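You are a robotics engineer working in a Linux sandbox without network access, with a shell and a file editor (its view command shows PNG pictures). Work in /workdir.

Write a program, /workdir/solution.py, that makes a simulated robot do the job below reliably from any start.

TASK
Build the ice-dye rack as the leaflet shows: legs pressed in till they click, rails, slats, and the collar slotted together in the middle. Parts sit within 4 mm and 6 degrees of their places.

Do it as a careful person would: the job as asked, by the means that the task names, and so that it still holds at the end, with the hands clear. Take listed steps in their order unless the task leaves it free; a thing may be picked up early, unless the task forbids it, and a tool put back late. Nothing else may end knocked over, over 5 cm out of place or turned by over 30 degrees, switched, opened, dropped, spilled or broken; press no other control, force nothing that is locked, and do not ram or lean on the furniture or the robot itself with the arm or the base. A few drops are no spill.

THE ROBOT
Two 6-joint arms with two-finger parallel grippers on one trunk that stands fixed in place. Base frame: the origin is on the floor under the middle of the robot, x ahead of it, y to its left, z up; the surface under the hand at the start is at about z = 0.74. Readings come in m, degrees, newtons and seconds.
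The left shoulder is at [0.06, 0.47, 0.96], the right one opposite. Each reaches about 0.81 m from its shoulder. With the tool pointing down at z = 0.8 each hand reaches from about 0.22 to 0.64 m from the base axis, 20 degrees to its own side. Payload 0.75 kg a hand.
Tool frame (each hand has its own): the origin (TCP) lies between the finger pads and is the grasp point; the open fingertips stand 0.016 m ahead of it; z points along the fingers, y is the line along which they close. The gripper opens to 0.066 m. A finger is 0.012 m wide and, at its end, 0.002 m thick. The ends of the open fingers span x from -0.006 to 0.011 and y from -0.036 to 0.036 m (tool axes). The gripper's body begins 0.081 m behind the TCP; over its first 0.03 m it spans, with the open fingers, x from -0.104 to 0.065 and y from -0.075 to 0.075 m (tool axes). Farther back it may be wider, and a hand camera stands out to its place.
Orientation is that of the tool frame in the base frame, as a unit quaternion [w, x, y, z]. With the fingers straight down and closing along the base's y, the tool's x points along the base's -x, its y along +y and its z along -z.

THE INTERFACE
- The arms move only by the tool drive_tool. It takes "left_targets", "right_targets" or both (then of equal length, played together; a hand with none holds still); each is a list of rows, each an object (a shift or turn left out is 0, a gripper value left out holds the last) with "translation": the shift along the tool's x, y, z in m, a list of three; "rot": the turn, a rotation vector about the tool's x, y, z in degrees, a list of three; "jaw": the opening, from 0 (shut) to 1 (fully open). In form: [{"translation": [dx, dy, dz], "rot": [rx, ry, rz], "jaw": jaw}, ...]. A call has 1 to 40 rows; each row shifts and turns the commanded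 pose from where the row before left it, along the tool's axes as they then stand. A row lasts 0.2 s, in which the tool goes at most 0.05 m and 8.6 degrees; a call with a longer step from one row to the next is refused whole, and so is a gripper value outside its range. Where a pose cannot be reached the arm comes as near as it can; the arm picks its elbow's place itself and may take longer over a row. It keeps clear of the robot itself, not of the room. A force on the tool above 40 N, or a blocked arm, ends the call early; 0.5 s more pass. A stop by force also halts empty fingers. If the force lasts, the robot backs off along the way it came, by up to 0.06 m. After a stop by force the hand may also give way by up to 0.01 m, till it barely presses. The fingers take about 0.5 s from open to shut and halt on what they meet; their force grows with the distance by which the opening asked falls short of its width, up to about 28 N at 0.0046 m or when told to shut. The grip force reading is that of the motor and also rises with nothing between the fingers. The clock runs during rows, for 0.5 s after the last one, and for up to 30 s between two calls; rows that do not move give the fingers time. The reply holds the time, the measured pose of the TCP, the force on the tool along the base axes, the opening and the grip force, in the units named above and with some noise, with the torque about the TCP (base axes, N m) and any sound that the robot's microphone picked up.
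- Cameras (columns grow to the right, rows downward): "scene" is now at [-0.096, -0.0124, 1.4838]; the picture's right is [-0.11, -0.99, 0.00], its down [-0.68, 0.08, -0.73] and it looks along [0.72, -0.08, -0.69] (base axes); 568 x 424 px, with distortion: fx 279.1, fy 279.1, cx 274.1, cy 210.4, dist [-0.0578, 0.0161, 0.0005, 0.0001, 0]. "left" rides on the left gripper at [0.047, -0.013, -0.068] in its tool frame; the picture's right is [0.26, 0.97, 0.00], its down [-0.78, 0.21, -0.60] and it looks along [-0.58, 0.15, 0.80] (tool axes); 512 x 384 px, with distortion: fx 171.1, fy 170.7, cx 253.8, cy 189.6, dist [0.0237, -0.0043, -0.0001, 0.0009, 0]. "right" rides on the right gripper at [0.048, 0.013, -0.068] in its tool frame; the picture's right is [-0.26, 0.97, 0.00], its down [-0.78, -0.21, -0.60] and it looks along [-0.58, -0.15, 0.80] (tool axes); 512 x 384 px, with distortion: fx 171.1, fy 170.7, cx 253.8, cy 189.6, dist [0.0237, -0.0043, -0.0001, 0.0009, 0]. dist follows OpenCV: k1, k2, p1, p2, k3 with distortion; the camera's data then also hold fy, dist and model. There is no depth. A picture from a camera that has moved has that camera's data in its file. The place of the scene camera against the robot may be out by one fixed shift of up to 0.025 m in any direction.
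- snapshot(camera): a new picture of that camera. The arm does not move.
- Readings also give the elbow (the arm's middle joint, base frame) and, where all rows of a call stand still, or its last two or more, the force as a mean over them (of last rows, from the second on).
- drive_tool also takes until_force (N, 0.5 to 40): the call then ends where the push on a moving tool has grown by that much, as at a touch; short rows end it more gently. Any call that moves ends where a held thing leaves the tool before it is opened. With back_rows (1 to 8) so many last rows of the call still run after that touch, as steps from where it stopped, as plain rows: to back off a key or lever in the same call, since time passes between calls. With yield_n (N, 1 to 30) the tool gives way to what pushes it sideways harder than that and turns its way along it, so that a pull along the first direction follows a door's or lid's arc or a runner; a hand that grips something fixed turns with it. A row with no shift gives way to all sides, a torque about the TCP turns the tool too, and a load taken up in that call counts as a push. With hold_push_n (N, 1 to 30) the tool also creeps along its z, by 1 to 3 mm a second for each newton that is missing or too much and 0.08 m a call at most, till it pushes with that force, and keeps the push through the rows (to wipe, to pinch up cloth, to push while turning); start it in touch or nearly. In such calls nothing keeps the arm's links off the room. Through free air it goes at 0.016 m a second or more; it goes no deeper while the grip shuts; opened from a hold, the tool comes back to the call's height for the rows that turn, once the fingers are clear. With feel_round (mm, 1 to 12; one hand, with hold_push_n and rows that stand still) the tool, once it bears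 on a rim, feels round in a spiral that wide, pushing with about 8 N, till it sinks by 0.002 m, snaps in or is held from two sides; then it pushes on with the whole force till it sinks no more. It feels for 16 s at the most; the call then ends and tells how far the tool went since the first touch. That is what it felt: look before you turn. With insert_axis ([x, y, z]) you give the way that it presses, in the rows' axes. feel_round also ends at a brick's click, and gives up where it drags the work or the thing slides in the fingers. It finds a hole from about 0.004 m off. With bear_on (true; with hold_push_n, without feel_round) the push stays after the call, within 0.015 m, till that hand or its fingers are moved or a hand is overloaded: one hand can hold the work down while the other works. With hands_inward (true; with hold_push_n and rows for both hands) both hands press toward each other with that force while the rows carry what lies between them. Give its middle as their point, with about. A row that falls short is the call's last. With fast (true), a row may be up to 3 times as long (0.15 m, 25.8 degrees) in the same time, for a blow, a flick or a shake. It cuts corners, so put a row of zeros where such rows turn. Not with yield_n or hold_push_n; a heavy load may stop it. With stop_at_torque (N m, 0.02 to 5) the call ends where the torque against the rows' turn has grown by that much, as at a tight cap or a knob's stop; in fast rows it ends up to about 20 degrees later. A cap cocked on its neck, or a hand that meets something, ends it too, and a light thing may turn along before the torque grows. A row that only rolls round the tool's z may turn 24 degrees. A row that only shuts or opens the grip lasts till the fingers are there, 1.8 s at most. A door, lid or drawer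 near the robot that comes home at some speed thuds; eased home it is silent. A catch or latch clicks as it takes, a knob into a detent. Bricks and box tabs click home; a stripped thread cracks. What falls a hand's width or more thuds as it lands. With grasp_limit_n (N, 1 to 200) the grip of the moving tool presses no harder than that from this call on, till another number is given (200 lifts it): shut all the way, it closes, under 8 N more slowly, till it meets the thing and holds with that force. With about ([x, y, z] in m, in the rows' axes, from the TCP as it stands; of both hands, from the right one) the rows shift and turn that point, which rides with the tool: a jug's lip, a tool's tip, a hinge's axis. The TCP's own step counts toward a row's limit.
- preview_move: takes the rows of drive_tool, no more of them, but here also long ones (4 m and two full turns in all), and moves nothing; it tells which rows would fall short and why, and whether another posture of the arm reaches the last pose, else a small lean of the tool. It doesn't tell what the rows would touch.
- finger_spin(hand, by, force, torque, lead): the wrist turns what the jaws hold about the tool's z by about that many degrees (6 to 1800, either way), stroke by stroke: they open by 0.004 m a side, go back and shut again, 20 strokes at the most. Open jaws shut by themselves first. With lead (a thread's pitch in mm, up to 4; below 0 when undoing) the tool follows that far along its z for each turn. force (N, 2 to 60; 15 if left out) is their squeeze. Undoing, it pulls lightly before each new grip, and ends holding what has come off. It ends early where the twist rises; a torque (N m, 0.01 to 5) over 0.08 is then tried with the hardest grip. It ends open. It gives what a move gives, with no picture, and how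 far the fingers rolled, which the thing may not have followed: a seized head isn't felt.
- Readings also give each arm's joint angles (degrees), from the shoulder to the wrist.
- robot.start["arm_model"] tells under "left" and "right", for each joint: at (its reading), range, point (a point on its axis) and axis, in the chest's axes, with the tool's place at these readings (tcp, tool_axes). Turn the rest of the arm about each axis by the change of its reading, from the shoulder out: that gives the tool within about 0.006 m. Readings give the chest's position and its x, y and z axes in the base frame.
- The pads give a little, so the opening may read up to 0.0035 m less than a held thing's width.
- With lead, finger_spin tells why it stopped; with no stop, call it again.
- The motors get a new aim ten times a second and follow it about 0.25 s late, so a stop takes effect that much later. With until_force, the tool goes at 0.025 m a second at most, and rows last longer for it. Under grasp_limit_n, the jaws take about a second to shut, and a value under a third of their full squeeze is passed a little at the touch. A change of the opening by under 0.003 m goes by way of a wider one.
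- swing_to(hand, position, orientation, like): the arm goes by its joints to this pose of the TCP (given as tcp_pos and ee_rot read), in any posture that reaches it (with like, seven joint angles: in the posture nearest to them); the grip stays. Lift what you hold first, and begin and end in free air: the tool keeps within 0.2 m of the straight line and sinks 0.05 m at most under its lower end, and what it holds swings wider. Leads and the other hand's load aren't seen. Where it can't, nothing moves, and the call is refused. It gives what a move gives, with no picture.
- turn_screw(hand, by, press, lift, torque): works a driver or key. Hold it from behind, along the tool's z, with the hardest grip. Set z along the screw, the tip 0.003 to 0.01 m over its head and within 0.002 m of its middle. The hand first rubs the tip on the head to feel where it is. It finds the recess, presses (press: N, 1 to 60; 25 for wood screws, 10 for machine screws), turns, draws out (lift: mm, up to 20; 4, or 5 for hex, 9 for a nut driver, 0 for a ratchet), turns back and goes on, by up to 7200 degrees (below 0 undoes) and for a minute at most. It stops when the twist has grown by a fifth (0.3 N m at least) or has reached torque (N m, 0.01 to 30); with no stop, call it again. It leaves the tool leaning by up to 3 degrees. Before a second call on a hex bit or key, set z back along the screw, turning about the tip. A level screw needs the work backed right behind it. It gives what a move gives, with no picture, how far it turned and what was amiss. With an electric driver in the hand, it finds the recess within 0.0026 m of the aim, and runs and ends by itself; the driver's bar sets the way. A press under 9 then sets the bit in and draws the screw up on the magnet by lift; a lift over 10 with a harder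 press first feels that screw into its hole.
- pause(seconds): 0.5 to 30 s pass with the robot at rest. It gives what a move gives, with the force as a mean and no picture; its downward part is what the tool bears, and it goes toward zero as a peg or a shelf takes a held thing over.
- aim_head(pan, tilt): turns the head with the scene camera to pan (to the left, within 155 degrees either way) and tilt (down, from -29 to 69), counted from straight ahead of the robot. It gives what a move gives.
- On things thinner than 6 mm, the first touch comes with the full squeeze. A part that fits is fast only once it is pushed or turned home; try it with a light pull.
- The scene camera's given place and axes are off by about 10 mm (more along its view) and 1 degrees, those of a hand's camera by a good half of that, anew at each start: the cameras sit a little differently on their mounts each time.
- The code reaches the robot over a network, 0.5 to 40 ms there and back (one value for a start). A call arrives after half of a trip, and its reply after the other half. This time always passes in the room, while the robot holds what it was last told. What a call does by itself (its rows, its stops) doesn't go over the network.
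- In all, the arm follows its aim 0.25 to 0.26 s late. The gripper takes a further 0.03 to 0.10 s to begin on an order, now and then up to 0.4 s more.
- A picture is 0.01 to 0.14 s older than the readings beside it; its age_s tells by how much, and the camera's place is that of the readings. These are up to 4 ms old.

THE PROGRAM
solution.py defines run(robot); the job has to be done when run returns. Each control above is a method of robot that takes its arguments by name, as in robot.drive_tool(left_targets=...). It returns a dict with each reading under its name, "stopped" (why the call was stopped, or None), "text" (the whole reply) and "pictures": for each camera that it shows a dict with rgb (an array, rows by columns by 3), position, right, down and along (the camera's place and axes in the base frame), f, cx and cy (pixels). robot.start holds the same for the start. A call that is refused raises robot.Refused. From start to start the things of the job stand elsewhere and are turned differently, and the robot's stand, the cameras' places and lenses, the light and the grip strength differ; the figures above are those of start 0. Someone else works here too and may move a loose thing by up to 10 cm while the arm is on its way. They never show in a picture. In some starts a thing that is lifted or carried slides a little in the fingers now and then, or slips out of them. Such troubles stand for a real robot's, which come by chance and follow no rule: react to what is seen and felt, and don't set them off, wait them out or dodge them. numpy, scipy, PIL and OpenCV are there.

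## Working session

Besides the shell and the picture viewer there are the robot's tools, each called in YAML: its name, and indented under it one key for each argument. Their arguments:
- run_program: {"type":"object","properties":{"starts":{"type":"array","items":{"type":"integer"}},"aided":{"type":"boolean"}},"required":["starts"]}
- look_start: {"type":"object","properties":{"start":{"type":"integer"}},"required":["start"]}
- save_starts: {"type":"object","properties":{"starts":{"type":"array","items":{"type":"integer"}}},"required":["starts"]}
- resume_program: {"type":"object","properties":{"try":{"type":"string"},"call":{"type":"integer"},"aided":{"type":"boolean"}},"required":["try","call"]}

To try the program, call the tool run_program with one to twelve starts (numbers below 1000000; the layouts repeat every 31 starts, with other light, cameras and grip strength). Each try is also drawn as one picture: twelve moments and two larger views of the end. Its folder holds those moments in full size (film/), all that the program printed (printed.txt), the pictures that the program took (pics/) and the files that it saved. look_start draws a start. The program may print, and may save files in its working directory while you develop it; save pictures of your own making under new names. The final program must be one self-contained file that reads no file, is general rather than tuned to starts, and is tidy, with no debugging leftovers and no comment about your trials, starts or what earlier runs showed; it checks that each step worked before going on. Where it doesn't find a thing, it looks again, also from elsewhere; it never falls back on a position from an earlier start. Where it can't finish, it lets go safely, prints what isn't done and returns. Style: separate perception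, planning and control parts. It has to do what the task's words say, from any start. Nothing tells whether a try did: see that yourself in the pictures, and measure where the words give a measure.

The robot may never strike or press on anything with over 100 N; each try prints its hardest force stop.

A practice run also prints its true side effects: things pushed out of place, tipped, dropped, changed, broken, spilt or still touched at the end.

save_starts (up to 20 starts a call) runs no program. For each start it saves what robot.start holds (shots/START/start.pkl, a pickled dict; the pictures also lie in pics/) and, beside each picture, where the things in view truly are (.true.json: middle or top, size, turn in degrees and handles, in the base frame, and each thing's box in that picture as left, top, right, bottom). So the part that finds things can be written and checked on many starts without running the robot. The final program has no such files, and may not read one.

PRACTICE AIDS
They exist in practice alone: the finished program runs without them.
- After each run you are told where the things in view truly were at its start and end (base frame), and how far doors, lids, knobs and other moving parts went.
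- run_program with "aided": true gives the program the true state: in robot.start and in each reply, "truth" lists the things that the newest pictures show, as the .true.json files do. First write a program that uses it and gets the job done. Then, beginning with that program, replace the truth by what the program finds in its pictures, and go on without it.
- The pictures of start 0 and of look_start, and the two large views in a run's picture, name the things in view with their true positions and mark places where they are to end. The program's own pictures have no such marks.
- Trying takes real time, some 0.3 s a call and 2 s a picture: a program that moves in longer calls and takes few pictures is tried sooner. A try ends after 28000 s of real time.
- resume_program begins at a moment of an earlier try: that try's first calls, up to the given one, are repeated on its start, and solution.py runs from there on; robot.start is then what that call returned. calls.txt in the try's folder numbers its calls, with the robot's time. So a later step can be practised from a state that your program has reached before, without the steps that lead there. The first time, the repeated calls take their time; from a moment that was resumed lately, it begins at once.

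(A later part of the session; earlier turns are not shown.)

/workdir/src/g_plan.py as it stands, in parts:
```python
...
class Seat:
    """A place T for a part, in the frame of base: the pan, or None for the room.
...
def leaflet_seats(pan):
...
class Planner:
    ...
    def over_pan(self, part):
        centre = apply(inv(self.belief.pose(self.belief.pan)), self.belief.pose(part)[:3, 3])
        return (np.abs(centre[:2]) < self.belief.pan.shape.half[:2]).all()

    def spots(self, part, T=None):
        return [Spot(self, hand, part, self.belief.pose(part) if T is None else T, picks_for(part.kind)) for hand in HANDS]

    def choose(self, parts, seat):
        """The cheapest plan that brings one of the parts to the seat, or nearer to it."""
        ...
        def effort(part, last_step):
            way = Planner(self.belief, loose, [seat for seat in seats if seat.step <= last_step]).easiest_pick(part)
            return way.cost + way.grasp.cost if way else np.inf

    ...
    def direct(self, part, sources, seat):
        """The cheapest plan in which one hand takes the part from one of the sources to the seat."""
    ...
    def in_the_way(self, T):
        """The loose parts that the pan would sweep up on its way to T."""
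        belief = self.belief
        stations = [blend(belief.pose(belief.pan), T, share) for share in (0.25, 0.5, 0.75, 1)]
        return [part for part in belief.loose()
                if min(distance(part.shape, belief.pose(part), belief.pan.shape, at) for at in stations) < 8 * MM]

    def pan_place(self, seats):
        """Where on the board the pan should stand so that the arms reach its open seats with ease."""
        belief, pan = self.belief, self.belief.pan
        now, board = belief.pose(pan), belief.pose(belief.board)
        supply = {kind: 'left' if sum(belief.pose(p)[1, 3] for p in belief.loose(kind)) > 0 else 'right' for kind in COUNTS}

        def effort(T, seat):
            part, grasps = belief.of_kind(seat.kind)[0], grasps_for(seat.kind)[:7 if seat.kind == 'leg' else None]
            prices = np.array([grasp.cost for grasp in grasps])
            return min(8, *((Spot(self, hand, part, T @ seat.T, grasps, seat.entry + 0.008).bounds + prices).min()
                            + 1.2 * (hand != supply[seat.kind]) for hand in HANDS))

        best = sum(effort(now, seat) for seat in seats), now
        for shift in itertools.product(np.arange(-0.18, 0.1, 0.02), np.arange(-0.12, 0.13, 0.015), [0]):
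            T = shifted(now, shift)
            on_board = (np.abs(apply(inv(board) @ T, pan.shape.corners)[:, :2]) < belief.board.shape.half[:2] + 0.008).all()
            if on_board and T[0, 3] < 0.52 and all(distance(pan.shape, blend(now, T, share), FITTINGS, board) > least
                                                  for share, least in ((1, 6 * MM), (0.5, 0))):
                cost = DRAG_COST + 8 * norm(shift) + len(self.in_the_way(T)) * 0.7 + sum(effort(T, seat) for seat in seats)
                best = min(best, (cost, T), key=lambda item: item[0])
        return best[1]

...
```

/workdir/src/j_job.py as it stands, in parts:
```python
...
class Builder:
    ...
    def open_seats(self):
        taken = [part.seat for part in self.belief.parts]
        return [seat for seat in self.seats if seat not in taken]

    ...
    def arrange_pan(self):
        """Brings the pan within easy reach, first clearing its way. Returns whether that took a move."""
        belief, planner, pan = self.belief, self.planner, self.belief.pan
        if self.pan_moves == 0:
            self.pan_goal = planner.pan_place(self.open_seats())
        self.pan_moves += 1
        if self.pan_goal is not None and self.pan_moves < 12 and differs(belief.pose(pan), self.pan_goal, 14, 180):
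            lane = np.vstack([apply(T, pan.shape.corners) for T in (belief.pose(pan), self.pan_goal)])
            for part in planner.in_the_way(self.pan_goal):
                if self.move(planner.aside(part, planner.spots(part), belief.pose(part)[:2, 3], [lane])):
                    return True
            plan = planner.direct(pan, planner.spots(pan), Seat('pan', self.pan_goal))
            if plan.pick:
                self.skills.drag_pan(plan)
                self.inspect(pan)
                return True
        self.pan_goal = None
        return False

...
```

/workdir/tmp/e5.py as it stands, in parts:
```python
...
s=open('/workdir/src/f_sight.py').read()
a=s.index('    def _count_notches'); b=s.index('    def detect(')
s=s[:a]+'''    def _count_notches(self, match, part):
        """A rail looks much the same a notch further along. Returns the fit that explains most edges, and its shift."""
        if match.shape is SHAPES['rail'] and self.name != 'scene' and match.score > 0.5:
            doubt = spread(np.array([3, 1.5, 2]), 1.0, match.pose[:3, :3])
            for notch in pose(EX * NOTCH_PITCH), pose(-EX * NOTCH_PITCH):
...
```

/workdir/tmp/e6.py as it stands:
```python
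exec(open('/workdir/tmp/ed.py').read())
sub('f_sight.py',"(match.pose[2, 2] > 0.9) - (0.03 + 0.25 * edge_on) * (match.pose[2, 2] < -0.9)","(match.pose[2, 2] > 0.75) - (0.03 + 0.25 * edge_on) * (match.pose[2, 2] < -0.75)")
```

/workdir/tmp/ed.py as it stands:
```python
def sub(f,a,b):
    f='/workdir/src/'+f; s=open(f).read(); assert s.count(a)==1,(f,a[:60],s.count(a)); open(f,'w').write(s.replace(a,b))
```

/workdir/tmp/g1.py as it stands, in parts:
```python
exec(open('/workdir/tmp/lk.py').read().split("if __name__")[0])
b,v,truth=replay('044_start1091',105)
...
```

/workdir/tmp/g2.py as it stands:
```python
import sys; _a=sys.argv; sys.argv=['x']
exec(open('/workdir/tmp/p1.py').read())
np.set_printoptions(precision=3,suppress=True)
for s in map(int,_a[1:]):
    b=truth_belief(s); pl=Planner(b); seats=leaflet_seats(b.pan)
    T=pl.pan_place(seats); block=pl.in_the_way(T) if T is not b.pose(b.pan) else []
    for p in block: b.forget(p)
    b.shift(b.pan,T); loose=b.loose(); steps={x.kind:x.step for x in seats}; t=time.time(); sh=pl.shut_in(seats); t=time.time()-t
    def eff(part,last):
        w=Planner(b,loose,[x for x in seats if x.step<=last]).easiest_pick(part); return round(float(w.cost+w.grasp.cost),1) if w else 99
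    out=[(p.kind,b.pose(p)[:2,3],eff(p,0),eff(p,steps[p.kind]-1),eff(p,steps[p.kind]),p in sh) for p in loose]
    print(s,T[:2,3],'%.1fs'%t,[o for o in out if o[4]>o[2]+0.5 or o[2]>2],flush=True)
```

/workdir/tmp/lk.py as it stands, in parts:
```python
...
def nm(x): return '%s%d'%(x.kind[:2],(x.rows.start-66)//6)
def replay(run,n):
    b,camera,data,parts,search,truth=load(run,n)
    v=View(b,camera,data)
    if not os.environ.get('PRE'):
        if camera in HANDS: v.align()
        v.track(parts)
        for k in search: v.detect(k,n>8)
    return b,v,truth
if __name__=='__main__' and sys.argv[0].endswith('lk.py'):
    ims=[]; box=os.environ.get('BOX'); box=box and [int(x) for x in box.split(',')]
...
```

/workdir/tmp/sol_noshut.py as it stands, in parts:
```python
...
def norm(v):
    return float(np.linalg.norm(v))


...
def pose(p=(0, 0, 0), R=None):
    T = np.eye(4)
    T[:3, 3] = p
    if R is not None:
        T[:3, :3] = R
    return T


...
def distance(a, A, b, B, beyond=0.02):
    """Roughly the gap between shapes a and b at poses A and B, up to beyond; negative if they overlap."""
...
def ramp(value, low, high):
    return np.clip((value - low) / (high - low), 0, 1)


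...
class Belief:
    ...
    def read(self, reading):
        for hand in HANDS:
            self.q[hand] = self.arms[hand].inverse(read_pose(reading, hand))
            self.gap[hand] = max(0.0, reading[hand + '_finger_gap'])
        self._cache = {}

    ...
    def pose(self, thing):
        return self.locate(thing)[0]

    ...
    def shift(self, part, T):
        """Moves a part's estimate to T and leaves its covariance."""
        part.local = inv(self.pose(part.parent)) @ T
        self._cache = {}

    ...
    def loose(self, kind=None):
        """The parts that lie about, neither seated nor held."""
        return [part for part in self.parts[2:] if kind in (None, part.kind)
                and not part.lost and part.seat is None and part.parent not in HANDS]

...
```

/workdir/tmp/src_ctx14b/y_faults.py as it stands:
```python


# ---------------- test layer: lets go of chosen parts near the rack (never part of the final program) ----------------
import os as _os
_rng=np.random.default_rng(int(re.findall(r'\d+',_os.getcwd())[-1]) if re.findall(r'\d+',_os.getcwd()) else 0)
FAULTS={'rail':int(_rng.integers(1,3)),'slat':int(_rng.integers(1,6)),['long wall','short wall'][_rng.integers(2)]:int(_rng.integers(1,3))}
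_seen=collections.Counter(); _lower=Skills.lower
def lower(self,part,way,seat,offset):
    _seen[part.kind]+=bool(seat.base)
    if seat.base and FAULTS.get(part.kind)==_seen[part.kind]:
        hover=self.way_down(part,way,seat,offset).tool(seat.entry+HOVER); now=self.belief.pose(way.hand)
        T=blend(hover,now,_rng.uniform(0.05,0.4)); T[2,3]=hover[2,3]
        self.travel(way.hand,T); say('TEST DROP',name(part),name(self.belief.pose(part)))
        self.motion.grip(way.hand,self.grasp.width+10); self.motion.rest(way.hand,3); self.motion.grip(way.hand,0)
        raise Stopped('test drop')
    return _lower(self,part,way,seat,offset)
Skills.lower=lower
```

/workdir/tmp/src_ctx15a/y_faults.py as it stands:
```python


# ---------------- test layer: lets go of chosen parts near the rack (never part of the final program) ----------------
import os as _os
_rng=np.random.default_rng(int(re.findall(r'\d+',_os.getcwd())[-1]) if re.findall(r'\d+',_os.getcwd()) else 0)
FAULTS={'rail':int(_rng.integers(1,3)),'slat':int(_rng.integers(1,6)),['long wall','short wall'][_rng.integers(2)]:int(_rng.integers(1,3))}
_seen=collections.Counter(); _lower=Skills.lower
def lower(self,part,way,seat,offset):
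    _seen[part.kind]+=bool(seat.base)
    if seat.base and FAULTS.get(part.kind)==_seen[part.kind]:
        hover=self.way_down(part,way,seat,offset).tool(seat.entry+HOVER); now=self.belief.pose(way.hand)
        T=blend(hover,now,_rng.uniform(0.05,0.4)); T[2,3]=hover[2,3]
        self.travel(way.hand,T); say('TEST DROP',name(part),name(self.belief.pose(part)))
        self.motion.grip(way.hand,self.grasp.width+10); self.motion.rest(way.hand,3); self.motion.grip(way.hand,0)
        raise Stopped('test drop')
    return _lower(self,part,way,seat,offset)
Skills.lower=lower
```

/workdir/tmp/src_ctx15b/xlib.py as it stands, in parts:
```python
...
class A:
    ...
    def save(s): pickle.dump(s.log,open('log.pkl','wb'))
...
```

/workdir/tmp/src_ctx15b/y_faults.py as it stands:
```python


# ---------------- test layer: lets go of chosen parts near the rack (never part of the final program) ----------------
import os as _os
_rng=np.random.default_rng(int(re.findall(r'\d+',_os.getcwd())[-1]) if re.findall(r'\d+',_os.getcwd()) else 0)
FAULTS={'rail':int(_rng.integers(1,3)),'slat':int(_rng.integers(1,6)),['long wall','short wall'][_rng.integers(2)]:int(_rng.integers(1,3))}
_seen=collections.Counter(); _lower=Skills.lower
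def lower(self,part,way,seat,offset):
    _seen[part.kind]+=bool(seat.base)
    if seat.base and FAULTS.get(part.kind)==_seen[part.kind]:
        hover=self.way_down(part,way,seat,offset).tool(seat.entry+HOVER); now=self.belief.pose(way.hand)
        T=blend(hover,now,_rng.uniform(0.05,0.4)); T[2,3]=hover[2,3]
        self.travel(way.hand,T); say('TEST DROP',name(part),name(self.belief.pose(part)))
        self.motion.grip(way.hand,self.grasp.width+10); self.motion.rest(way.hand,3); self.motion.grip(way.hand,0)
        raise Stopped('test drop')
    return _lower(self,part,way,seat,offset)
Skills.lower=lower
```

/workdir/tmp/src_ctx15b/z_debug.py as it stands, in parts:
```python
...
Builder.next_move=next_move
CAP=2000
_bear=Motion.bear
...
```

```bash
cd /workdir; grep -E "> (move|rethink|search|reseat|confirm)|ACCEPT|STOPPED" runs/045_start1091/debug.txt | grep -v cinf | cut -c1-190 | sed -n 12,80p; cat tmp/ends.py; head -3 tmp/ends042.txt
```

```text
 228.3   40  > move plan c0.7 ra3 l[site [-42.3   0.   10.9] lean -30 open 40 c0.1] -> l[site [-42.3   0.   10.9] lean -30 open 40 c0.1] seat(rail 0 68)
 273.2   41    ACCEPT? ra3 [ 0.2 -0.4  0.1] 0.4 mm 0.1 deg
 282.1   42  > move plan c3.1 sl13 l[site [-46.3   0.   14.9] lean -30 open 34 c0.0] HANDOVER -> r[site [29.7  0.  12.9] lean 30 open 34 c0.2] seat(slat -72 0)
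 340.6   43    ACCEPT? sl13 [ 0.1 -0.3 -0.1] 0.3 mm 0.1 deg
 340.6   44  > move plan c3.3 sl11 l[site [49.7  0.  12.9] lean 30 open 34 c0.1] HANDOVER -> r[site [-26.3   0.   14.9] lean -30 open 23 c0.3] seat(slat -36 0)
 420.8   45    ACCEPT? sl11 [  0.1 -10.7  -1.7] 10.8 mm 2.8 deg
 420.8   45    > confirm sl11 seat(slat -36 0) 0.4
 433.7   46     > reseat sl11 seat(slat -36 0)
 433.7   46  > move plan c0.6 sl11 r[site [ 2.  0. 12.] lean 0 open 23 c0.3] -> r[site [ 2.  0. 12.] lean 0 open 23 c0.3] seat(slat -36 0)
 459.1   47    ACCEPT? sl11 [ 0.1 -0.7 -0.1] 0.7 mm 0.1 deg
 459.1   47  > move plan c3.4 sl12 l[site [49.7  0.  12.9] lean 30 open 34 c0.2] HANDOVER -> r[site [-26.3   0.   14.9] lean -30 open 23 c0.3] seat(slat 0 0)
 533.9   49    ACCEPT? sl12 [-0.3 -3.2 -0.1] 3.2 mm 0.3 deg
 533.9   49    > confirm sl12 seat(slat 0 0) 0.4
 548.4   49     > reseat sl12 seat(slat 0 0)
 566.0   50      ACCEPT? sl12 [ 0.1  1.3 -0. ] 1.3 mm 0.3 deg
 566.0   50  > move plan c3.9 sl10 l[site [45.6  0.  13. ] lean 15 open 34 c0.1] HANDOVER -> r[site [-31.6   0.   14.4] lean -45 open 23 c0.8] seat(slat 36 0)
 626.1   52    ACCEPT? sl10 [ 0.1  3.2 -0.3] 3.3 mm 0.5 deg
 626.1   52    > confirm sl10 seat(slat 36 0) 0.4
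 638.2   52     > reseat sl10 seat(slat 36 0)
 652.9   53      ACCEPT? sl10 [ 0.2  1.3 -0. ] 1.3 mm 0.1 deg
 652.9   54  > rethink
 652.9   55   > search
 659.5   57  > rethink
 659.5   57   > search
 667.2   59  > move plan c0.8 sl10 r[site [ 2.  0. 12.] lean 0 open 23 c0.3] -> r[site [ 2.  0. 12.] lean 0 open 34 c0.0] seat(slat 586 -440)
 692.0   65  > move plan c1.6 sl12 r[site [-21.7   0.   14. ] lean -15 open 23 c0.3] -> r[site [-21.7   0.   14. ] lean -15 open 34 c0.6] seat(slat 598 -176)
 720.7   72  > move plan c1.8 sl11 r[site [-41.7   0.   14. ] lean -15 open 23 c0.5] -> r[site [-41.7   0.   14. ] lean -15 open 34 c0.1] seat(slat 394 100)
 750.8   74  > move plan c7.0 sl14 r[site [-46.3   0.   14.9] askew lean -30 open 34 c2.9] -> r[site [-46.3   0.   14.9] askew lean -30 open 34 c1.2] seat(slat 394 172)
 776.6   75  > move plan c0.4 sl10 r[site [22.  0. 12.] lean 0 open 34 c0.0] -> r[site [22.  0. 12.] lean 0 open 23 c0.3] seat(slat -36 0)
 806.7   76    ACCEPT? sl10 [-0.1  0.4 -0.1] 0.5 mm 0.3 deg
 806.7   76  > move plan c0.8 sl12 r[site [25.6  0.  13. ] lean 15 open 34 c0.3] -> r[site [25.6  0.  13. ] lean 15 open 23 c0.4] seat(slat 0 0)
 845.3   77    ACCEPT? sl12 [-0.3  1.5 -0. ] 1.5 mm 0.2 deg
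 845.3   77  > move plan c0.9 sl11 r[site [13.7  0.  14.9] lean -30 open 34 c0.2] -> r[site [13.7  0.  14.9] lean -30 open 23 c0.3] seat(slat 36 0)
 874.4   78    ACCEPT? sl11 [-0.  -0.3 -0.1] 0.3 mm 0.3 deg
 874.4   78  > move plan c1.8 sl14 l[site [34.4  0.  11.6] lean 45 open 34 c0.0] -> l[site [34.4  0.  11.6] lean 45 open 23 c1.1] seat(slat 72 0)
 914.1   79    ACCEPT? sl14 [-0.1  0.5 -0.1] 0.5 mm 0.2 deg
 925.4   79  > move plan c0.1 lo4 r[site [-18.   0.  14.] lean 0 open 32 c0.0] -> r[site [-18.   0.  14.] lean 0 open 32 c0.0] seat(long wall 0 -46)
 954.4   80    ACCEPT? lo4 [-0.7  0.4  0.2] 0.9 mm 0.2 deg
 954.4   80  > confirm sl13 seat(slat -72 0) 2
 964.6   81  > move plan c0.0 lo5 r[site [ 2.  0. 14.] lean 0 open 32 c0.0] -> r[site [ 2.  0. 14.] lean 0 open 32 c0.0] seat(long wall 0 46)
 990.3   82    ACCEPT? lo5 [-0.3  0.6  0.2] 0.7 mm 0.3 deg
 995.9   82  > confirm lo5 seat(long wall 0 46) 2
1001.7   83  > move plan c0.1 sh8 r[site [-0.6  0.  20. ] lean -15 open 32 c0.0] -> r[site [-0.6  0.  20. ] lean -15 open 32 c0.0] seat(short wall 66 0)
1040.0   84    ACCEPT? sh8 [-0.4 -1.5 -0.2] 1.6 mm 0.6 deg
1040.0   84  > move plan c1.9 sh7 r[site [ 2.  0. 18.] askew lean 0 open 32 c0.0] -> r[site [ 2.  0. 18.] askew lean 0 open 32 c0.0] seat(short wall -66 0)
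1077.6   85    ACCEPT? sh7 [ 0.9 -0.2 -0. ] 0.9 mm 0.6 deg
import sys, numpy as np, math
S={'leg':[(x,y) for x in(-105,105) for y in(-68,68)],'rail':[(0,68),(0,-68)],'slat':[(36*k,0) for k in range(-2,3)],'long':[(0,46),(0,-46)],'short':[(66,0),(-66,0)]}
Z={'leg':791,'rail':821,'slat':830,'long':856,'short':856}; Y={'rail':0,'slat':0,'long':0,'short':90}
for line in open(sys.argv[1]):
    s,rest=line.strip().split('|'); R=[(w[0],np.array(w[1:4],float)*1000,float(w[4])) for w in (t.split() for t in rest.split(';'))]
    _,c,yaw=R[0]; th=math.radians(yaw); loc=lambda p,th:np.array([[math.cos(th),math.sin(th)],[-math.sin(th),math.cos(th)]])@(p-c)[:2]
    L=np.array([loc(p,th) for k,p,_ in R if k=='leg']); N=np.sign(L)*(105,68); d=L-N; th+=np.sum(N[:,0]*d[:,1]-N[:,1]*d[:,0])/np.sum(N**2)
    worst={}; used=set(); ang=0
    for k,p,y in R[1:]:
        q=loc(p,th); i=int(np.argmin([np.linalg.norm(q-a) for a in S[k]])); used.add((k,i))
        worst[k]=max(worst.get(k,0),math.hypot(np.linalg.norm(q-S[k][i]),p[2]-Z[k]))
        if k in Y: ang=max(ang,abs((y-math.degrees(th)-Y[k]+90)%180-90))
    print(s,'seats filled',len(used),'/15 worst mm',{k:round(v,1) for k,v in worst.items()},'worst deg %.1f'%ang)
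1032|pan .478 -.135 .761 -90;rail .547 -.135 .821 90;rail .41 -.135 .821 -90;slat .478 -.063 .83 -90;slat .478 -.135 .83 90;slat .478 -.172 .83 90;slat .479 -.207 .83 90;slat .479 -.099 .83 90;long .524 -.136 .856 90;short .479 -.201 .856 179;long .432 -.135 .856 -90;short .478 -.069 .856 180;leg .41 -.24 .791 0;leg .546 -.24 .791 0;leg .546 -.03 .791 0;leg .41 -.03 .791 0
1035|pan .431 -.037 .761 -90;rail .364 -.037 .821 -90;rail .5 -.037 .821 -90;slat .431 -.001 .83 -90;slat .433 .035 .83 -90;slat .432 -.037 .83 -90;slat .432 -.073 .83 -90;slat .432 -.109 .83 90;long .386 -.037 .856 -90;short .432 -.103 .856 0;long .478 -.037 .856 90;short .433 .029 .856 180;leg .364 .069 .791 0;leg .363 -.141 .791 0;leg .5 .068 .791 0;leg .499 -.142 .791 0
1038|pan .432 -.102 .761 -90;rail .501 -.101 .821 -90;rail .365 -.102 .821 90;slat .43 -.03 .83 -89;slat .431 -.066 .83 -90;slat .432 -.102 .83 90;slat .433 -.138 .83 90;slat .433 -.174 .83 90;long .386 -.102 .856 -89;short .431 -.036 .856 -180;long .478 -.102 .856 -89;short .433 -.168 .856 -180;leg .365 -.207 .791 0;leg .363 .003 .791 0;leg .501 -.206 .791 0;leg .499 .004 .791 0
```

```bash
cd /workdir && ./mk.sh && cp solution.py tmp/final_046.py && rm -rf tmp/src_ctx16a && cp -r src tmp/src_ctx16a && ./mk.sh src/z_debug.py src/y_faults.py && sed -i 's/^CAP=2000/CAP=2600/' solution.py
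```

```text
(no output)
```

run_program:
  starts: [1122,1136,1137,1126,1141,1120]
  aided: true

```text
start 1122: the program ran to its end; ended at 927 s after 847 calls; force stops 0; side effects: none; picture: runs/046_start1122/film.png
truly, at the start (base frame, m): drip pan middle [0.528, -0.135, 0.761], turned -90.0 degrees; notched rail middle [0.367, 0.14, 0.76], turned -90.0 degrees; notched rail middle [0.422, 0.14, 0.76], turned -90.0 degrees; rack slat middle [0.557, 0.235, 0.761], turned -90.0 degrees; rack slat middle [0.628, 0.182, 0.76], turned -92.0 degrees; rack slat middle [0.557, 0.145, 0.761], turned -90.0 degrees; rack slat middle [0.557, 0.1, 0.761], turned -90.0 degrees; rack slat middle [0.657, -0.071, 0.755], turned 173.0 degrees; long collar wall middle [0.378, -0.41, 0.769], turned -90.0 degrees; short collar wall middle [0.668, -0.261, 0.769], turned 91.0 degrees; long collar wall middle [0.44, -0.378, 0.769], turned 93.0 degrees; short collar wall middle [0.568, -0.5, 0.769], turned -180.0 degrees; rack leg middle [0.309, -0.287, 0.772], turned 69.0 degrees; rack leg middle [0.311, -0.172, 0.772], turned 47.0 degrees; rack leg middle [0.671, -0.473, 0.781], turned -42.0 degrees; rack leg middle [0.47, -0.503, 0.781], turned 28.0 degrees
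truly, at the end (base frame, m): drip pan middle [0.451, -0.138, 0.761], turned -92.0 degrees; notched rail middle [0.518, -0.14, 0.821], turned -91.0 degrees; notched rail middle [0.383, -0.137, 0.821], turned -91.0 degrees; rack slat middle [0.453, -0.066, 0.83], turned -91.0 degrees; rack slat middle [0.452, -0.102, 0.83], turned 89.0 degrees; rack slat middle [0.451, -0.138, 0.83], turned 89.0 degrees; rack slat middle [0.449, -0.174, 0.83], turned 89.0 degrees; rack slat middle [0.452, -0.21, 0.83], turned -91.0 degrees; long collar wall middle [0.405, -0.138, 0.856], turned 88.0 degrees; short collar wall middle [0.449, -0.205, 0.856], turned -2.0 degrees; long collar wall middle [0.497, -0.141, 0.856], turned 89.0 degrees; short collar wall middle [0.453, -0.073, 0.856], turned 179.0 degrees; rack leg middle [0.38, -0.241, 0.791], turned 57.0 degrees; rack leg middle [0.516, -0.245, 0.791], turned 22.0 degrees; rack leg middle [0.522, -0.035, 0.791], turned -17.0 degrees; rack leg middle [0.386, -0.031, 0.791], turned 44.0 degrees
A rail has slipped out of the fingers; looking for it.
A slat does not seem to sit well; doing it over.
A slat does not seem to sit well; doing it over.
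A slat has slipped out of the fingers; looking for it.
A slat does not seem to sit well; doing it over.
A long wall has slipped out of the fingers; looking for it.
The rack is built.

start 1136: the program ran to its end; ended at 958 s after 826 calls; force stops 0; side effects: none; picture: runs/046_start1136/film.png
truly, at the start (base frame, m): drip pan middle [0.436, -0.068, 0.761], turned -2.0 degrees; notched rail middle [0.317, 0.24, 0.76], turned -90.0 degrees; notched rail middle [0.372, 0.24, 0.76], turned -90.0 degrees; rack slat middle [0.507, 0.335, 0.761], turned -90.0 degrees; rack slat middle [0.507, 0.29, 0.761], turned -90.0 degrees; rack slat middle [0.579, 0.239, 0.76], turned -98.0 degrees; rack slat middle [0.507, 0.2, 0.761], turned -90.0 degrees; rack slat middle [0.507, 0.155, 0.761], turned -90.0 degrees; long collar wall middle [0.422, -0.378, 0.769], turned -178.0 degrees; short collar wall middle [0.441, -0.193, 0.769], turned 3.0 degrees; long collar wall middle [0.444, -0.341, 0.769], turned -179.0 degrees; short collar wall middle [0.424, -0.469, 0.765], turned 153.0 degrees; rack leg middle [0.297, -0.287, 0.781], turned -98.0 degrees; rack leg middle [0.431, -0.244, 0.781], turned -179.0 degrees; rack leg middle [0.534, -0.4, 0.781], turned -90.0 degrees; rack leg middle [0.663, -0.36, 0.749], turned -92.0 degrees
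truly, at the end (base frame, m): drip pan middle [0.437, -0.069, 0.761], turned -2.0 degrees; notched rail middle [0.439, -0.001, 0.821], turned 178.0 degrees; notched rail middle [0.435, -0.137, 0.821], turned -2.0 degrees; rack slat middle [0.437, -0.069, 0.83], turned -2.0 degrees; rack slat middle [0.509, -0.071, 0.83], turned -1.0 degrees; rack slat middle [0.473, -0.07, 0.83], turned 178.0 degrees; rack slat middle [0.365, -0.066, 0.83], turned 178.0 degrees; rack slat middle [0.4, -0.067, 0.83], turned 178.0 degrees; long collar wall middle [0.434, -0.114, 0.856], turned 178.0 degrees; short collar wall middle [0.37, -0.067, 0.856], turned 89.0 degrees; long collar wall middle [0.436, -0.022, 0.856], turned -2.0 degrees; short collar wall middle [0.501, -0.071, 0.856], turned -92.0 degrees; rack leg middle [0.334, 0.003, 0.791], turned -90.0 degrees; rack leg middle [0.33, -0.133, 0.791], turned -46.0 degrees; rack leg middle [0.539, -0.141, 0.791], turned -59.0 degrees; tie-dyed t-shirt middle [0.627, 0.497, 0.772], its own corners (two of the hem, then the upper outer ends) [[0.623, 0.576, 0.741], [0.631, 0.504, 0.741], [0.529, 0.448, 0.741], [0.704, 0.552, 0.741]], the middle of its top edge [0.604, 0.413, 0.745], 21% lying open
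A rail has slipped out of the fingers; looking for it.
A slat does not seem to sit well; doing it over.
A slat has slipped out of the fingers; looking for it.
A short wall has slipped out of the fingers; looking for it.
The rack is built.

start 1137: the program ran to its end; ended at 328 s after 262 calls; force stops 0; side effects: none; picture: runs/046_start1137/film.png
truly, at the start (base frame, m): drip pan middle [0.441, -0.161, 0.761], turned -5.0 degrees; notched rail middle [0.367, 0.14, 0.76], turned -90.0 degrees; notched rail middle [0.436, 0.202, 0.76], turned -89.0 degrees; rack slat middle [0.554, 0.254, 0.759], turned -79.0 degrees; rack slat middle [0.557, 0.19, 0.761], turned -90.0 degrees; rack slat middle [0.557, 0.145, 0.761], turned -90.0 degrees; rack slat middle [0.532, 0.007, 0.755], turned -75.0 degrees; rack slat middle [0.557, 0.055, 0.761], turned -90.0 degrees; long collar wall middle [0.378, -0.429, 0.769], turned -87.0 degrees; short collar wall middle [0.567, -0.44, 0.769], turned -180.0 degrees; long collar wall middle [0.411, -0.445, 0.769], turned -88.0 degrees; short collar wall middle [0.5, -0.533, 0.769], turned -109.0 degrees; rack leg middle [0.339, -0.488, 0.781], turned 11.0 degrees; rack leg middle [0.645, -0.161, 0.781], turned 149.0 degrees; rack leg middle [0.664, -0.247, 0.781], turned -139.0 degrees; rack leg middle [0.67, -0.43, 0.781], turned -35.0 degrees
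truly, at the end (base frame, m): drip pan middle [0.441, -0.161, 0.761], turned -5.0 degrees; notched rail middle [0.435, -0.229, 0.821], turned -5.0 degrees; notched rail middle [0.425, -0.042, 0.758], turned -4.0 degrees; rack slat middle [0.554, 0.254, 0.759], turned -79.0 degrees; rack slat middle [0.558, 0.19, 0.761], turned -90.0 degrees; rack slat middle [0.558, 0.145, 0.761], turned -90.0 degrees; rack slat middle [0.524, -0.011, 0.755], turned -94.0 degrees; rack slat middle [0.558, 0.055, 0.761], turned -90.0 degrees; long collar wall middle [0.378, -0.429, 0.769], turned -87.0 degrees; short collar wall middle [0.568, -0.44, 0.769], turned 180.0 degrees; long collar wall middle [0.411, -0.445, 0.769], turned -88.0 degrees; short collar wall middle [0.5, -0.533, 0.769], turned -109.0 degrees; rack leg middle [0.342, -0.084, 0.791], turned 66.0 degrees; rack leg middle [0.54, -0.238, 0.791], turned 103.0 degrees; rack leg middle [0.331, -0.22, 0.791], turned -39.0 degrees; rack leg middle [0.551, -0.102, 0.791], turned 5.0 degrees
A rail has slipped out of the fingers; looking for it.
Not done: 1 x rail, 5 x slat, 2 x long wall, 2 x short wall

start 1126: the program ran to its end; ended at 780 s after 674 calls; force stops 0; side effects: none; picture: runs/046_start1126/film.png
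truly, at the start (base frame, m): drip pan middle [0.439, -0.035, 0.761], turned 2.0 degrees; notched rail middle [0.367, 0.29, 0.76], turned -90.0 degrees; notched rail middle [0.328, 0.226, 0.76], turned 88.0 degrees; rack slat middle [0.488, 0.446, 0.753], turned 90.0 degrees; rack slat middle [0.574, 0.249, 0.761], turned -98.0 degrees; rack slat middle [0.557, 0.295, 0.761], turned -90.0 degrees; rack slat middle [0.484, 0.131, 0.755], turned 97.0 degrees; rack slat middle [0.419, 0.258, 0.755], turned -164.0 degrees; long collar wall middle [0.398, -0.182, 0.769], turned 176.0 degrees; short collar wall middle [0.472, -0.286, 0.769], turned -179.0 degrees; long collar wall middle [0.476, -0.439, 0.76], turned -171.0 degrees; short collar wall middle [0.565, -0.323, 0.769], turned 5.0 degrees; rack leg middle [0.651, 0.091, 0.781], turned -54.0 degrees; rack leg middle [0.348, -0.321, 0.781], turned 125.0 degrees; rack leg middle [0.557, -0.197, 0.781], turned -69.0 degrees; rack leg middle [0.611, -0.043, 0.781], turned 117.0 degrees
truly, at the end (base frame, m): drip pan middle [0.439, -0.034, 0.761], turned 2.0 degrees; notched rail middle [0.442, -0.103, 0.821], turned 2.0 degrees; notched rail middle [0.437, 0.034, 0.821], turned 2.0 degrees; rack slat middle [0.404, -0.038, 0.83], turned -157.0 degrees; rack slat middle [0.368, -0.037, 0.83], turned -177.0 degrees; rack slat middle [0.44, -0.034, 0.83], turned -169.0 degrees; rack slat middle [0.475, -0.032, 0.83], turned 2.0 degrees; rack slat middle [0.512, -0.031, 0.83], turned -178.0 degrees; long collar wall middle [0.442, -0.081, 0.856], turned 2.0 degrees; short collar wall middle [0.506, -0.033, 0.856], turned 92.0 degrees; long collar wall middle [0.438, 0.012, 0.856], turned 1.0 degrees; short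 collar wall middle [0.373, -0.036, 0.856], turned 92.0 degrees; rack leg middle [0.541, 0.038, 0.791], turned -113.0 degrees; rack leg middle [0.337, -0.107, 0.791], turned 142.0 degrees; rack leg middle [0.331, 0.029, 0.791], turned -37.0 degrees; rack leg middle [0.547, -0.098, 0.791], turned 93.0 degrees
A rail has slipped out of the fingers; looking for it.
A slat has slipped out of the fingers; looking for it.
A short wall has slipped out of the fingers; looking for it.
The rack is built.

start 1141: the program ran to its end; ended at 590 s after 424 calls; force stops 0; side effects: none; picture: runs/046_start1141/film.png
truly, at the start (base frame, m): drip pan middle [0.477, -0.085, 0.761], turned -90.0 degrees; notched rail middle [0.31, 0.112, 0.76], turned -82.0 degrees; notched rail middle [0.372, 0.19, 0.76], turned -90.0 degrees; rack slat middle [0.507, 0.285, 0.761], turned -90.0 degrees; rack slat middle [0.507, 0.24, 0.761], turned -90.0 degrees; rack slat middle [0.507, 0.195, 0.761], turned -90.0 degrees; rack slat middle [0.507, 0.15, 0.761], turned -90.0 degrees; rack slat middle [0.507, 0.105, 0.761], turned -90.0 degrees; long collar wall middle [0.439, -0.411, 0.769], turned 1.0 degrees; short collar wall middle [0.283, -0.189, 0.769], turned 93.0 degrees; long collar wall middle [0.285, -0.449, 0.769], turned 84.0 degrees; short collar wall middle [0.641, -0.374, 0.767], turned 173.0 degrees; rack leg middle [0.595, -0.276, 0.781], turned 105.0 degrees; rack leg middle [0.494, -0.529, 0.749], turned -177.0 degrees; rack leg middle [0.434, -0.311, 0.781], turned 86.0 degrees; rack leg middle [0.324, -0.325, 0.781], turned 164.0 degrees
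truly, at the end (base frame, m): drip pan middle [0.402, -0.087, 0.761], turned -90.0 degrees; notched rail middle [0.469, -0.087, 0.821], turned -90.0 degrees; rack slat middle [0.508, 0.285, 0.761], turned -90.0 degrees; rack slat middle [0.508, 0.24, 0.761], turned -90.0 degrees; rack slat middle [0.508, 0.195, 0.761], turned -90.0 degrees; rack slat middle [0.508, 0.15, 0.761], turned -90.0 degrees; rack slat middle [0.508, 0.105, 0.761], turned -90.0 degrees; long collar wall middle [0.439, -0.411, 0.769], turned 1.0 degrees; short collar wall middle [0.342, -0.271, 0.769], turned 0.0 degrees; long collar wall middle [0.285, -0.449, 0.769], turned 84.0 degrees; short collar wall middle [0.641, -0.374, 0.767], turned 173.0 degrees; rack leg middle [0.47, 0.018, 0.791], turned 168.0 degrees; rack leg middle [0.47, -0.192, 0.791], turned 11.0 degrees; rack leg middle [0.334, 0.018, 0.791], turned 176.0 degrees; rack leg middle [0.334, -0.192, 0.791], turned 179.0 degrees; tie-dyed t-shirt middle [0.627, 0.447, 0.772], its own corners (two of the hem, then the upper outer ends) [[0.623, 0.526, 0.741], [0.631, 0.454, 0.741], [0.529, 0.398, 0.741], [0.704, 0.502, 0.741]], the middle of its top edge [0.604, 0.363, 0.745], 21% lying open
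A rail has slipped out of the fingers; looking for it.
Not done: 1 x rail, 5 x slat, 2 x long wall, 2 x short wall

start 1120: the program ran to its end; ended at 831 s after 748 calls; force stops 0; side effects: none; picture: runs/046_start1120/film.png
truly, at the start (base frame, m): drip pan middle [0.551, -0.012, 0.761], turned -87.0 degrees; notched rail middle [0.367, 0.29, 0.76], turned -90.0 degrees; notched rail middle [0.422, 0.29, 0.76], turned -90.0 degrees; rack slat middle [0.557, 0.385, 0.761], turned -90.0 degrees; rack slat middle [0.557, 0.34, 0.761], turned -90.0 degrees; rack slat middle [0.557, 0.295, 0.761], turned -90.0 degrees; rack slat middle [0.557, 0.25, 0.761], turned -90.0 degrees; rack slat middle [0.557, 0.205, 0.761], turned -90.0 degrees; long collar wall middle [0.328, -0.308, 0.769], turned -78.0 degrees; short collar wall middle [0.56, -0.348, 0.769], turned 162.0 degrees; long collar wall middle [0.442, -0.26, 0.769], turned -90.0 degrees; short collar wall middle [0.412, -0.359, 0.769], turned 90.0 degrees; rack leg middle [0.38, -0.362, 0.781], turned 159.0 degrees; rack leg middle [0.405, -0.086, 0.781], turned 179.0 degrees; rack leg middle [0.562, -0.404, 0.772], turned -37.0 degrees; rack leg middle [0.49, -0.297, 0.781], turned 61.0 degrees
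truly, at the end (base frame, m): drip pan middle [0.437, 0.011, 0.761], turned -88.0 degrees; notched rail middle [0.369, 0.008, 0.821], turned -88.0 degrees; notched rail middle [0.506, 0.013, 0.821], turned -88.0 degrees; rack slat middle [0.436, 0.082, 0.83], turned -88.0 degrees; rack slat middle [0.437, 0.011, 0.83], turned -88.0 degrees; rack slat middle [0.439, -0.026, 0.83], turned -88.0 degrees; rack slat middle [0.436, 0.047, 0.83], turned 92.0 degrees; rack slat middle [0.441, -0.061, 0.83], turned -88.0 degrees; long collar wall middle [0.392, 0.01, 0.856], turned 92.0 degrees; short collar wall middle [0.435, 0.078, 0.856], turned -178.0 degrees; long collar wall middle [0.484, 0.012, 0.856], turned 92.0 degrees; short collar wall middle [0.44, -0.054, 0.856], turned 2.0 degrees; rack leg middle [0.373, -0.096, 0.791], turned -154.0 degrees; rack leg middle [0.502, 0.118, 0.791], turned -43.0 degrees; rack leg middle [0.366, 0.114, 0.791], turned -35.0 degrees; rack leg middle [0.509, -0.092, 0.791], turned 144.0 degrees
A rail has slipped out of the fingers; looking for it.
A slat does not seem to sit well; doing it over.
A slat does not seem to sit well; doing it over.
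A slat has slipped out of the fingers; looking for it.
A long wall has slipped out of the fingers; looking for it.
The rack is built.
```

```bash
cd /workdir && cp tmp/final_046.py solution.py; for r in 1137 1141; do echo == $r; grep -n "TEST DROP" runs/046_start$r/debug.txt; awk '/TEST DROP/{f=1} f' runs/046_start$r/debug.txt | grep -E "> (move|rethink|search|reseat|confirm|inspect)|look|STOPPED|SOUND" | sed -E 's/ (bo|pa|lo|sh|sl|le)[0-9]+:[0-9.]+\/[0-9.]+( bad| LOST)?( d\[[^]]*\] \[[^]]*\])?//g' | cut -c1-130 | head -24; done; python3 - <<'E'
from PIL import Image
W=Image.new('RGB',(1280,800))
for i,r in enumerate((1137,1141)):
    im=Image.open(f'/workdir/runs/046_start{r}/film.png'); W.paste(im.crop((0,600,1280,1000)),(0,400*i))
W.save('/workdir/tmp/a.png')
E
```

```text
== 1137
239: 253.2   40    TEST DROP ra2 [455.9 -29.1 875.5]
 260.9   40  > search
 269.8   46   look 42 right ra3:0.90/0.7 ra2:0.85/1.0
 277.3   47   look 43 right ra2:0.79/0.5 ra3:0.71/0.7
 280.3   47   look 44 right ra2:0.78/0.6 ra3:0.88/1.0
 280.3   51  > move plan cinf None None -> None None
 280.3   51  > move plan cinf None None -> None None
 280.3   51  > rethink
 280.3   51   > inspect ra2
 285.9   51    look 45 right ra2:0.81/0.6
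 285.9   51   > search
 289.1   51   look 46 right ra2:0.79/0.5 ra3:0.84/0.7
 292.1   51   look 47 right ra2:0.79/0.6 ra3:0.88/1.0
 292.1   55  > move plan cinf None None -> None None
 292.1   55  > move plan cinf None None -> None None
 292.1   55  > rethink
 292.1   55   > inspect ra2
 298.8   56    look 48 right ra2:0.81/0.6
 298.8   56   > search
 301.9   56   look 49 right ra2:0.78/0.5 ra3:0.74/0.7
 304.9   56   look 50 right ra2:0.79/0.6 ra3:0.89/1.0
 304.9   59  > move plan cinf None None -> None None
 304.9   62  > move plan cinf None None -> None None
 304.9   62  > move plan cinf None None -> None None
 304.9   62  > rethink
== 1141
280: 316.3   48    TEST DROP ra3 [311.1  -1.5 878.7]
 317.3   48     SOUND 'thud, thud'
 318.4   48    SOUND 'thud'
 323.6   48  > search
 329.7   49   look 50 right ra2:0.88/0.5
 337.2   50   look 51 left ra2:0.84/0.7
 341.3   51   look 52 scene ra2:0.77/1.0
 346.5   52   look 53 right ra2:0.80/0.7
 350.9   53   look 54 right ra2:0.85/0.7
 354.7   54   look 55 right ra2:0.73/0.7
 358.1   55   look 56 right ra2:0.89/0.5
 361.6   56   look 57 right ra2:0.87/1.0
 364.9   57   look 58 right
 368.1   58   look 59 right
 371.8   59   look 60 right ra2:0.81/0.2
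 375.0   60   look 61 right ra2:0.83/1.0
 380.7   61   look 62 left
 383.7   62   look 63 left
 387.2   63   look 64 left
 390.3   64   look 65 left
 395.4   64   look 66 right ra2:0.86/0.7
 398.3   64   look 67 right ra2:0.80/0.7
 398.3   64  > rethink
 398.3   64   > search
 402.0   65    look 68 scene ra2:0.76/1.0
```

View /workdir/tmp/a.png

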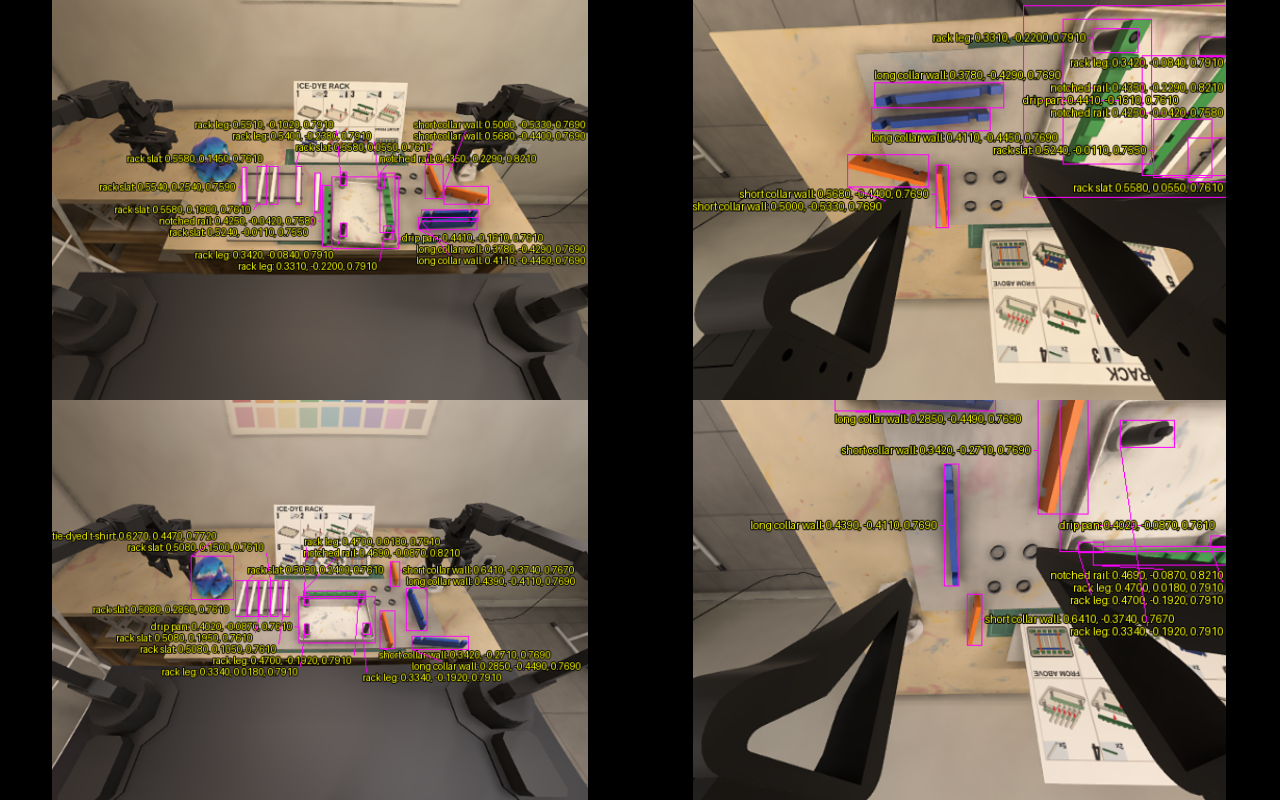

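```bash
cd /workdir && grep -n -A8 "^def distance" src/*.py | head -14; cat > tmp/e1.py <<'E'
exec(open('/workdir/tmp/ed.py').read())
sub('g_plan.py','''    def pan_place(self, seats):
        """Where on the board the pan should stand so that the arms reach its open seats with ease."""''','''    def pan_place(self, seats, trapped):
        """Where on the board the pan should stand so that the arms reach its open seats, and a part trapped beside it."""''')
sub('g_plan.py','''        best = sum(effort(now, seat) for seat in seats), now
''','''        def trouble(T):
            beside = trapped in belief.loose() and not self.over_pan(trapped)
            gap = distance(pan.shape, T, trapped.shape, belief.pose(trapped), 0.04) if beside else 0.04
            return sum(effort(T, seat) for seat in seats) + 20 * ramp(gap, 0.04, 0.015)

        best = trouble(now), now
''')
sub('g_plan.py','len(self.in_the_way(T)) * 0.7 + sum(effort(T, seat) for seat in seats)','len(self.in_the_way(T)) * 0.7 + trouble(T)')
sub('j_job.py','planner.pan_place(self.open_seats())','planner.pan_place(self.open_seats(), self.trapped)')
E
python3 tmp/e1.py; sed -i 's/pl.pan_place(seats)/pl.pan_place(seats,None)/' tmp/p1.py tmp/g2.py
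cat > tmp/g3.py <<'E'
exec(open('/workdir/tmp/lk.py').read().split("if __name__")[0])
b,v,truth=replay('046_start1137',50)
seats=leaflet_seats(b.pan)
for p in b.parts:
    if p.seat: p.seat=min(seats,key=lambda s:norm(s.T-p.seat.T))
op=[s for s in seats if s not in [p.seat for p in b.parts]]
pl=Planner(b); part=b.parts[2]; now=b.pose(b.pan)
print(distance(b.pan.shape,now,part.shape,b.pose(part),0.04))
T=pl.pan_place(op,part); print((T-now)[:3,3]*1000,pl.in_the_way(T),[nm(p) for p in pl.in_the_way(T)])
print(pl.direct(b.pan,pl.spots(b.pan),Seat('pan',T)).cost)
b.shift(b.pan,T); print(pl.choose([part],op[0]).cost)
E
timeout 200 python3 tmp/g3.py
```

```text
src/b_shapes.py:125:def distance(a, A, b, B, beyond=0.02):
src/b_shapes.py-126-    """Roughly the gap between shapes a and b at poses A and B, up to beyond; negative if they overlap."""
src/b_shapes.py-127-    gap = beyond
src/b_shapes.py-128-    if norm(A[:3, 3] - B[:3, 3]) < a.radius + b.radius + beyond:
src/b_shapes.py-129-        for one, other, T in ((a, b, inv(B) @ A), (b, a, inv(A) @ B)):
src/b_shapes.py-130-            points = apply(T, one.wire)
src/b_shapes.py-131-            points = points[((points > other.low - beyond) & (points < other.high + beyond)).all(1)]
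src/b_shapes.py-132-            if len(points):
src/b_shapes.py-133-                gap = min(gap, float(other.clearance(points).min()))
0.0057278262710552495
[ 40. -30.   0.] [] []
2.613859113566509
2.9917857315414533
```

```bash
cd /workdir && ./mk.sh && cp solution.py tmp/final_047.py && rm -rf tmp/src_ctx16b && cp -r src tmp/src_ctx16b && ./mk.sh src/z_debug.py src/y_faults.py && sed -i 's/^CAP=2000/CAP=2600/' solution.py
```

```text
(no output)
```

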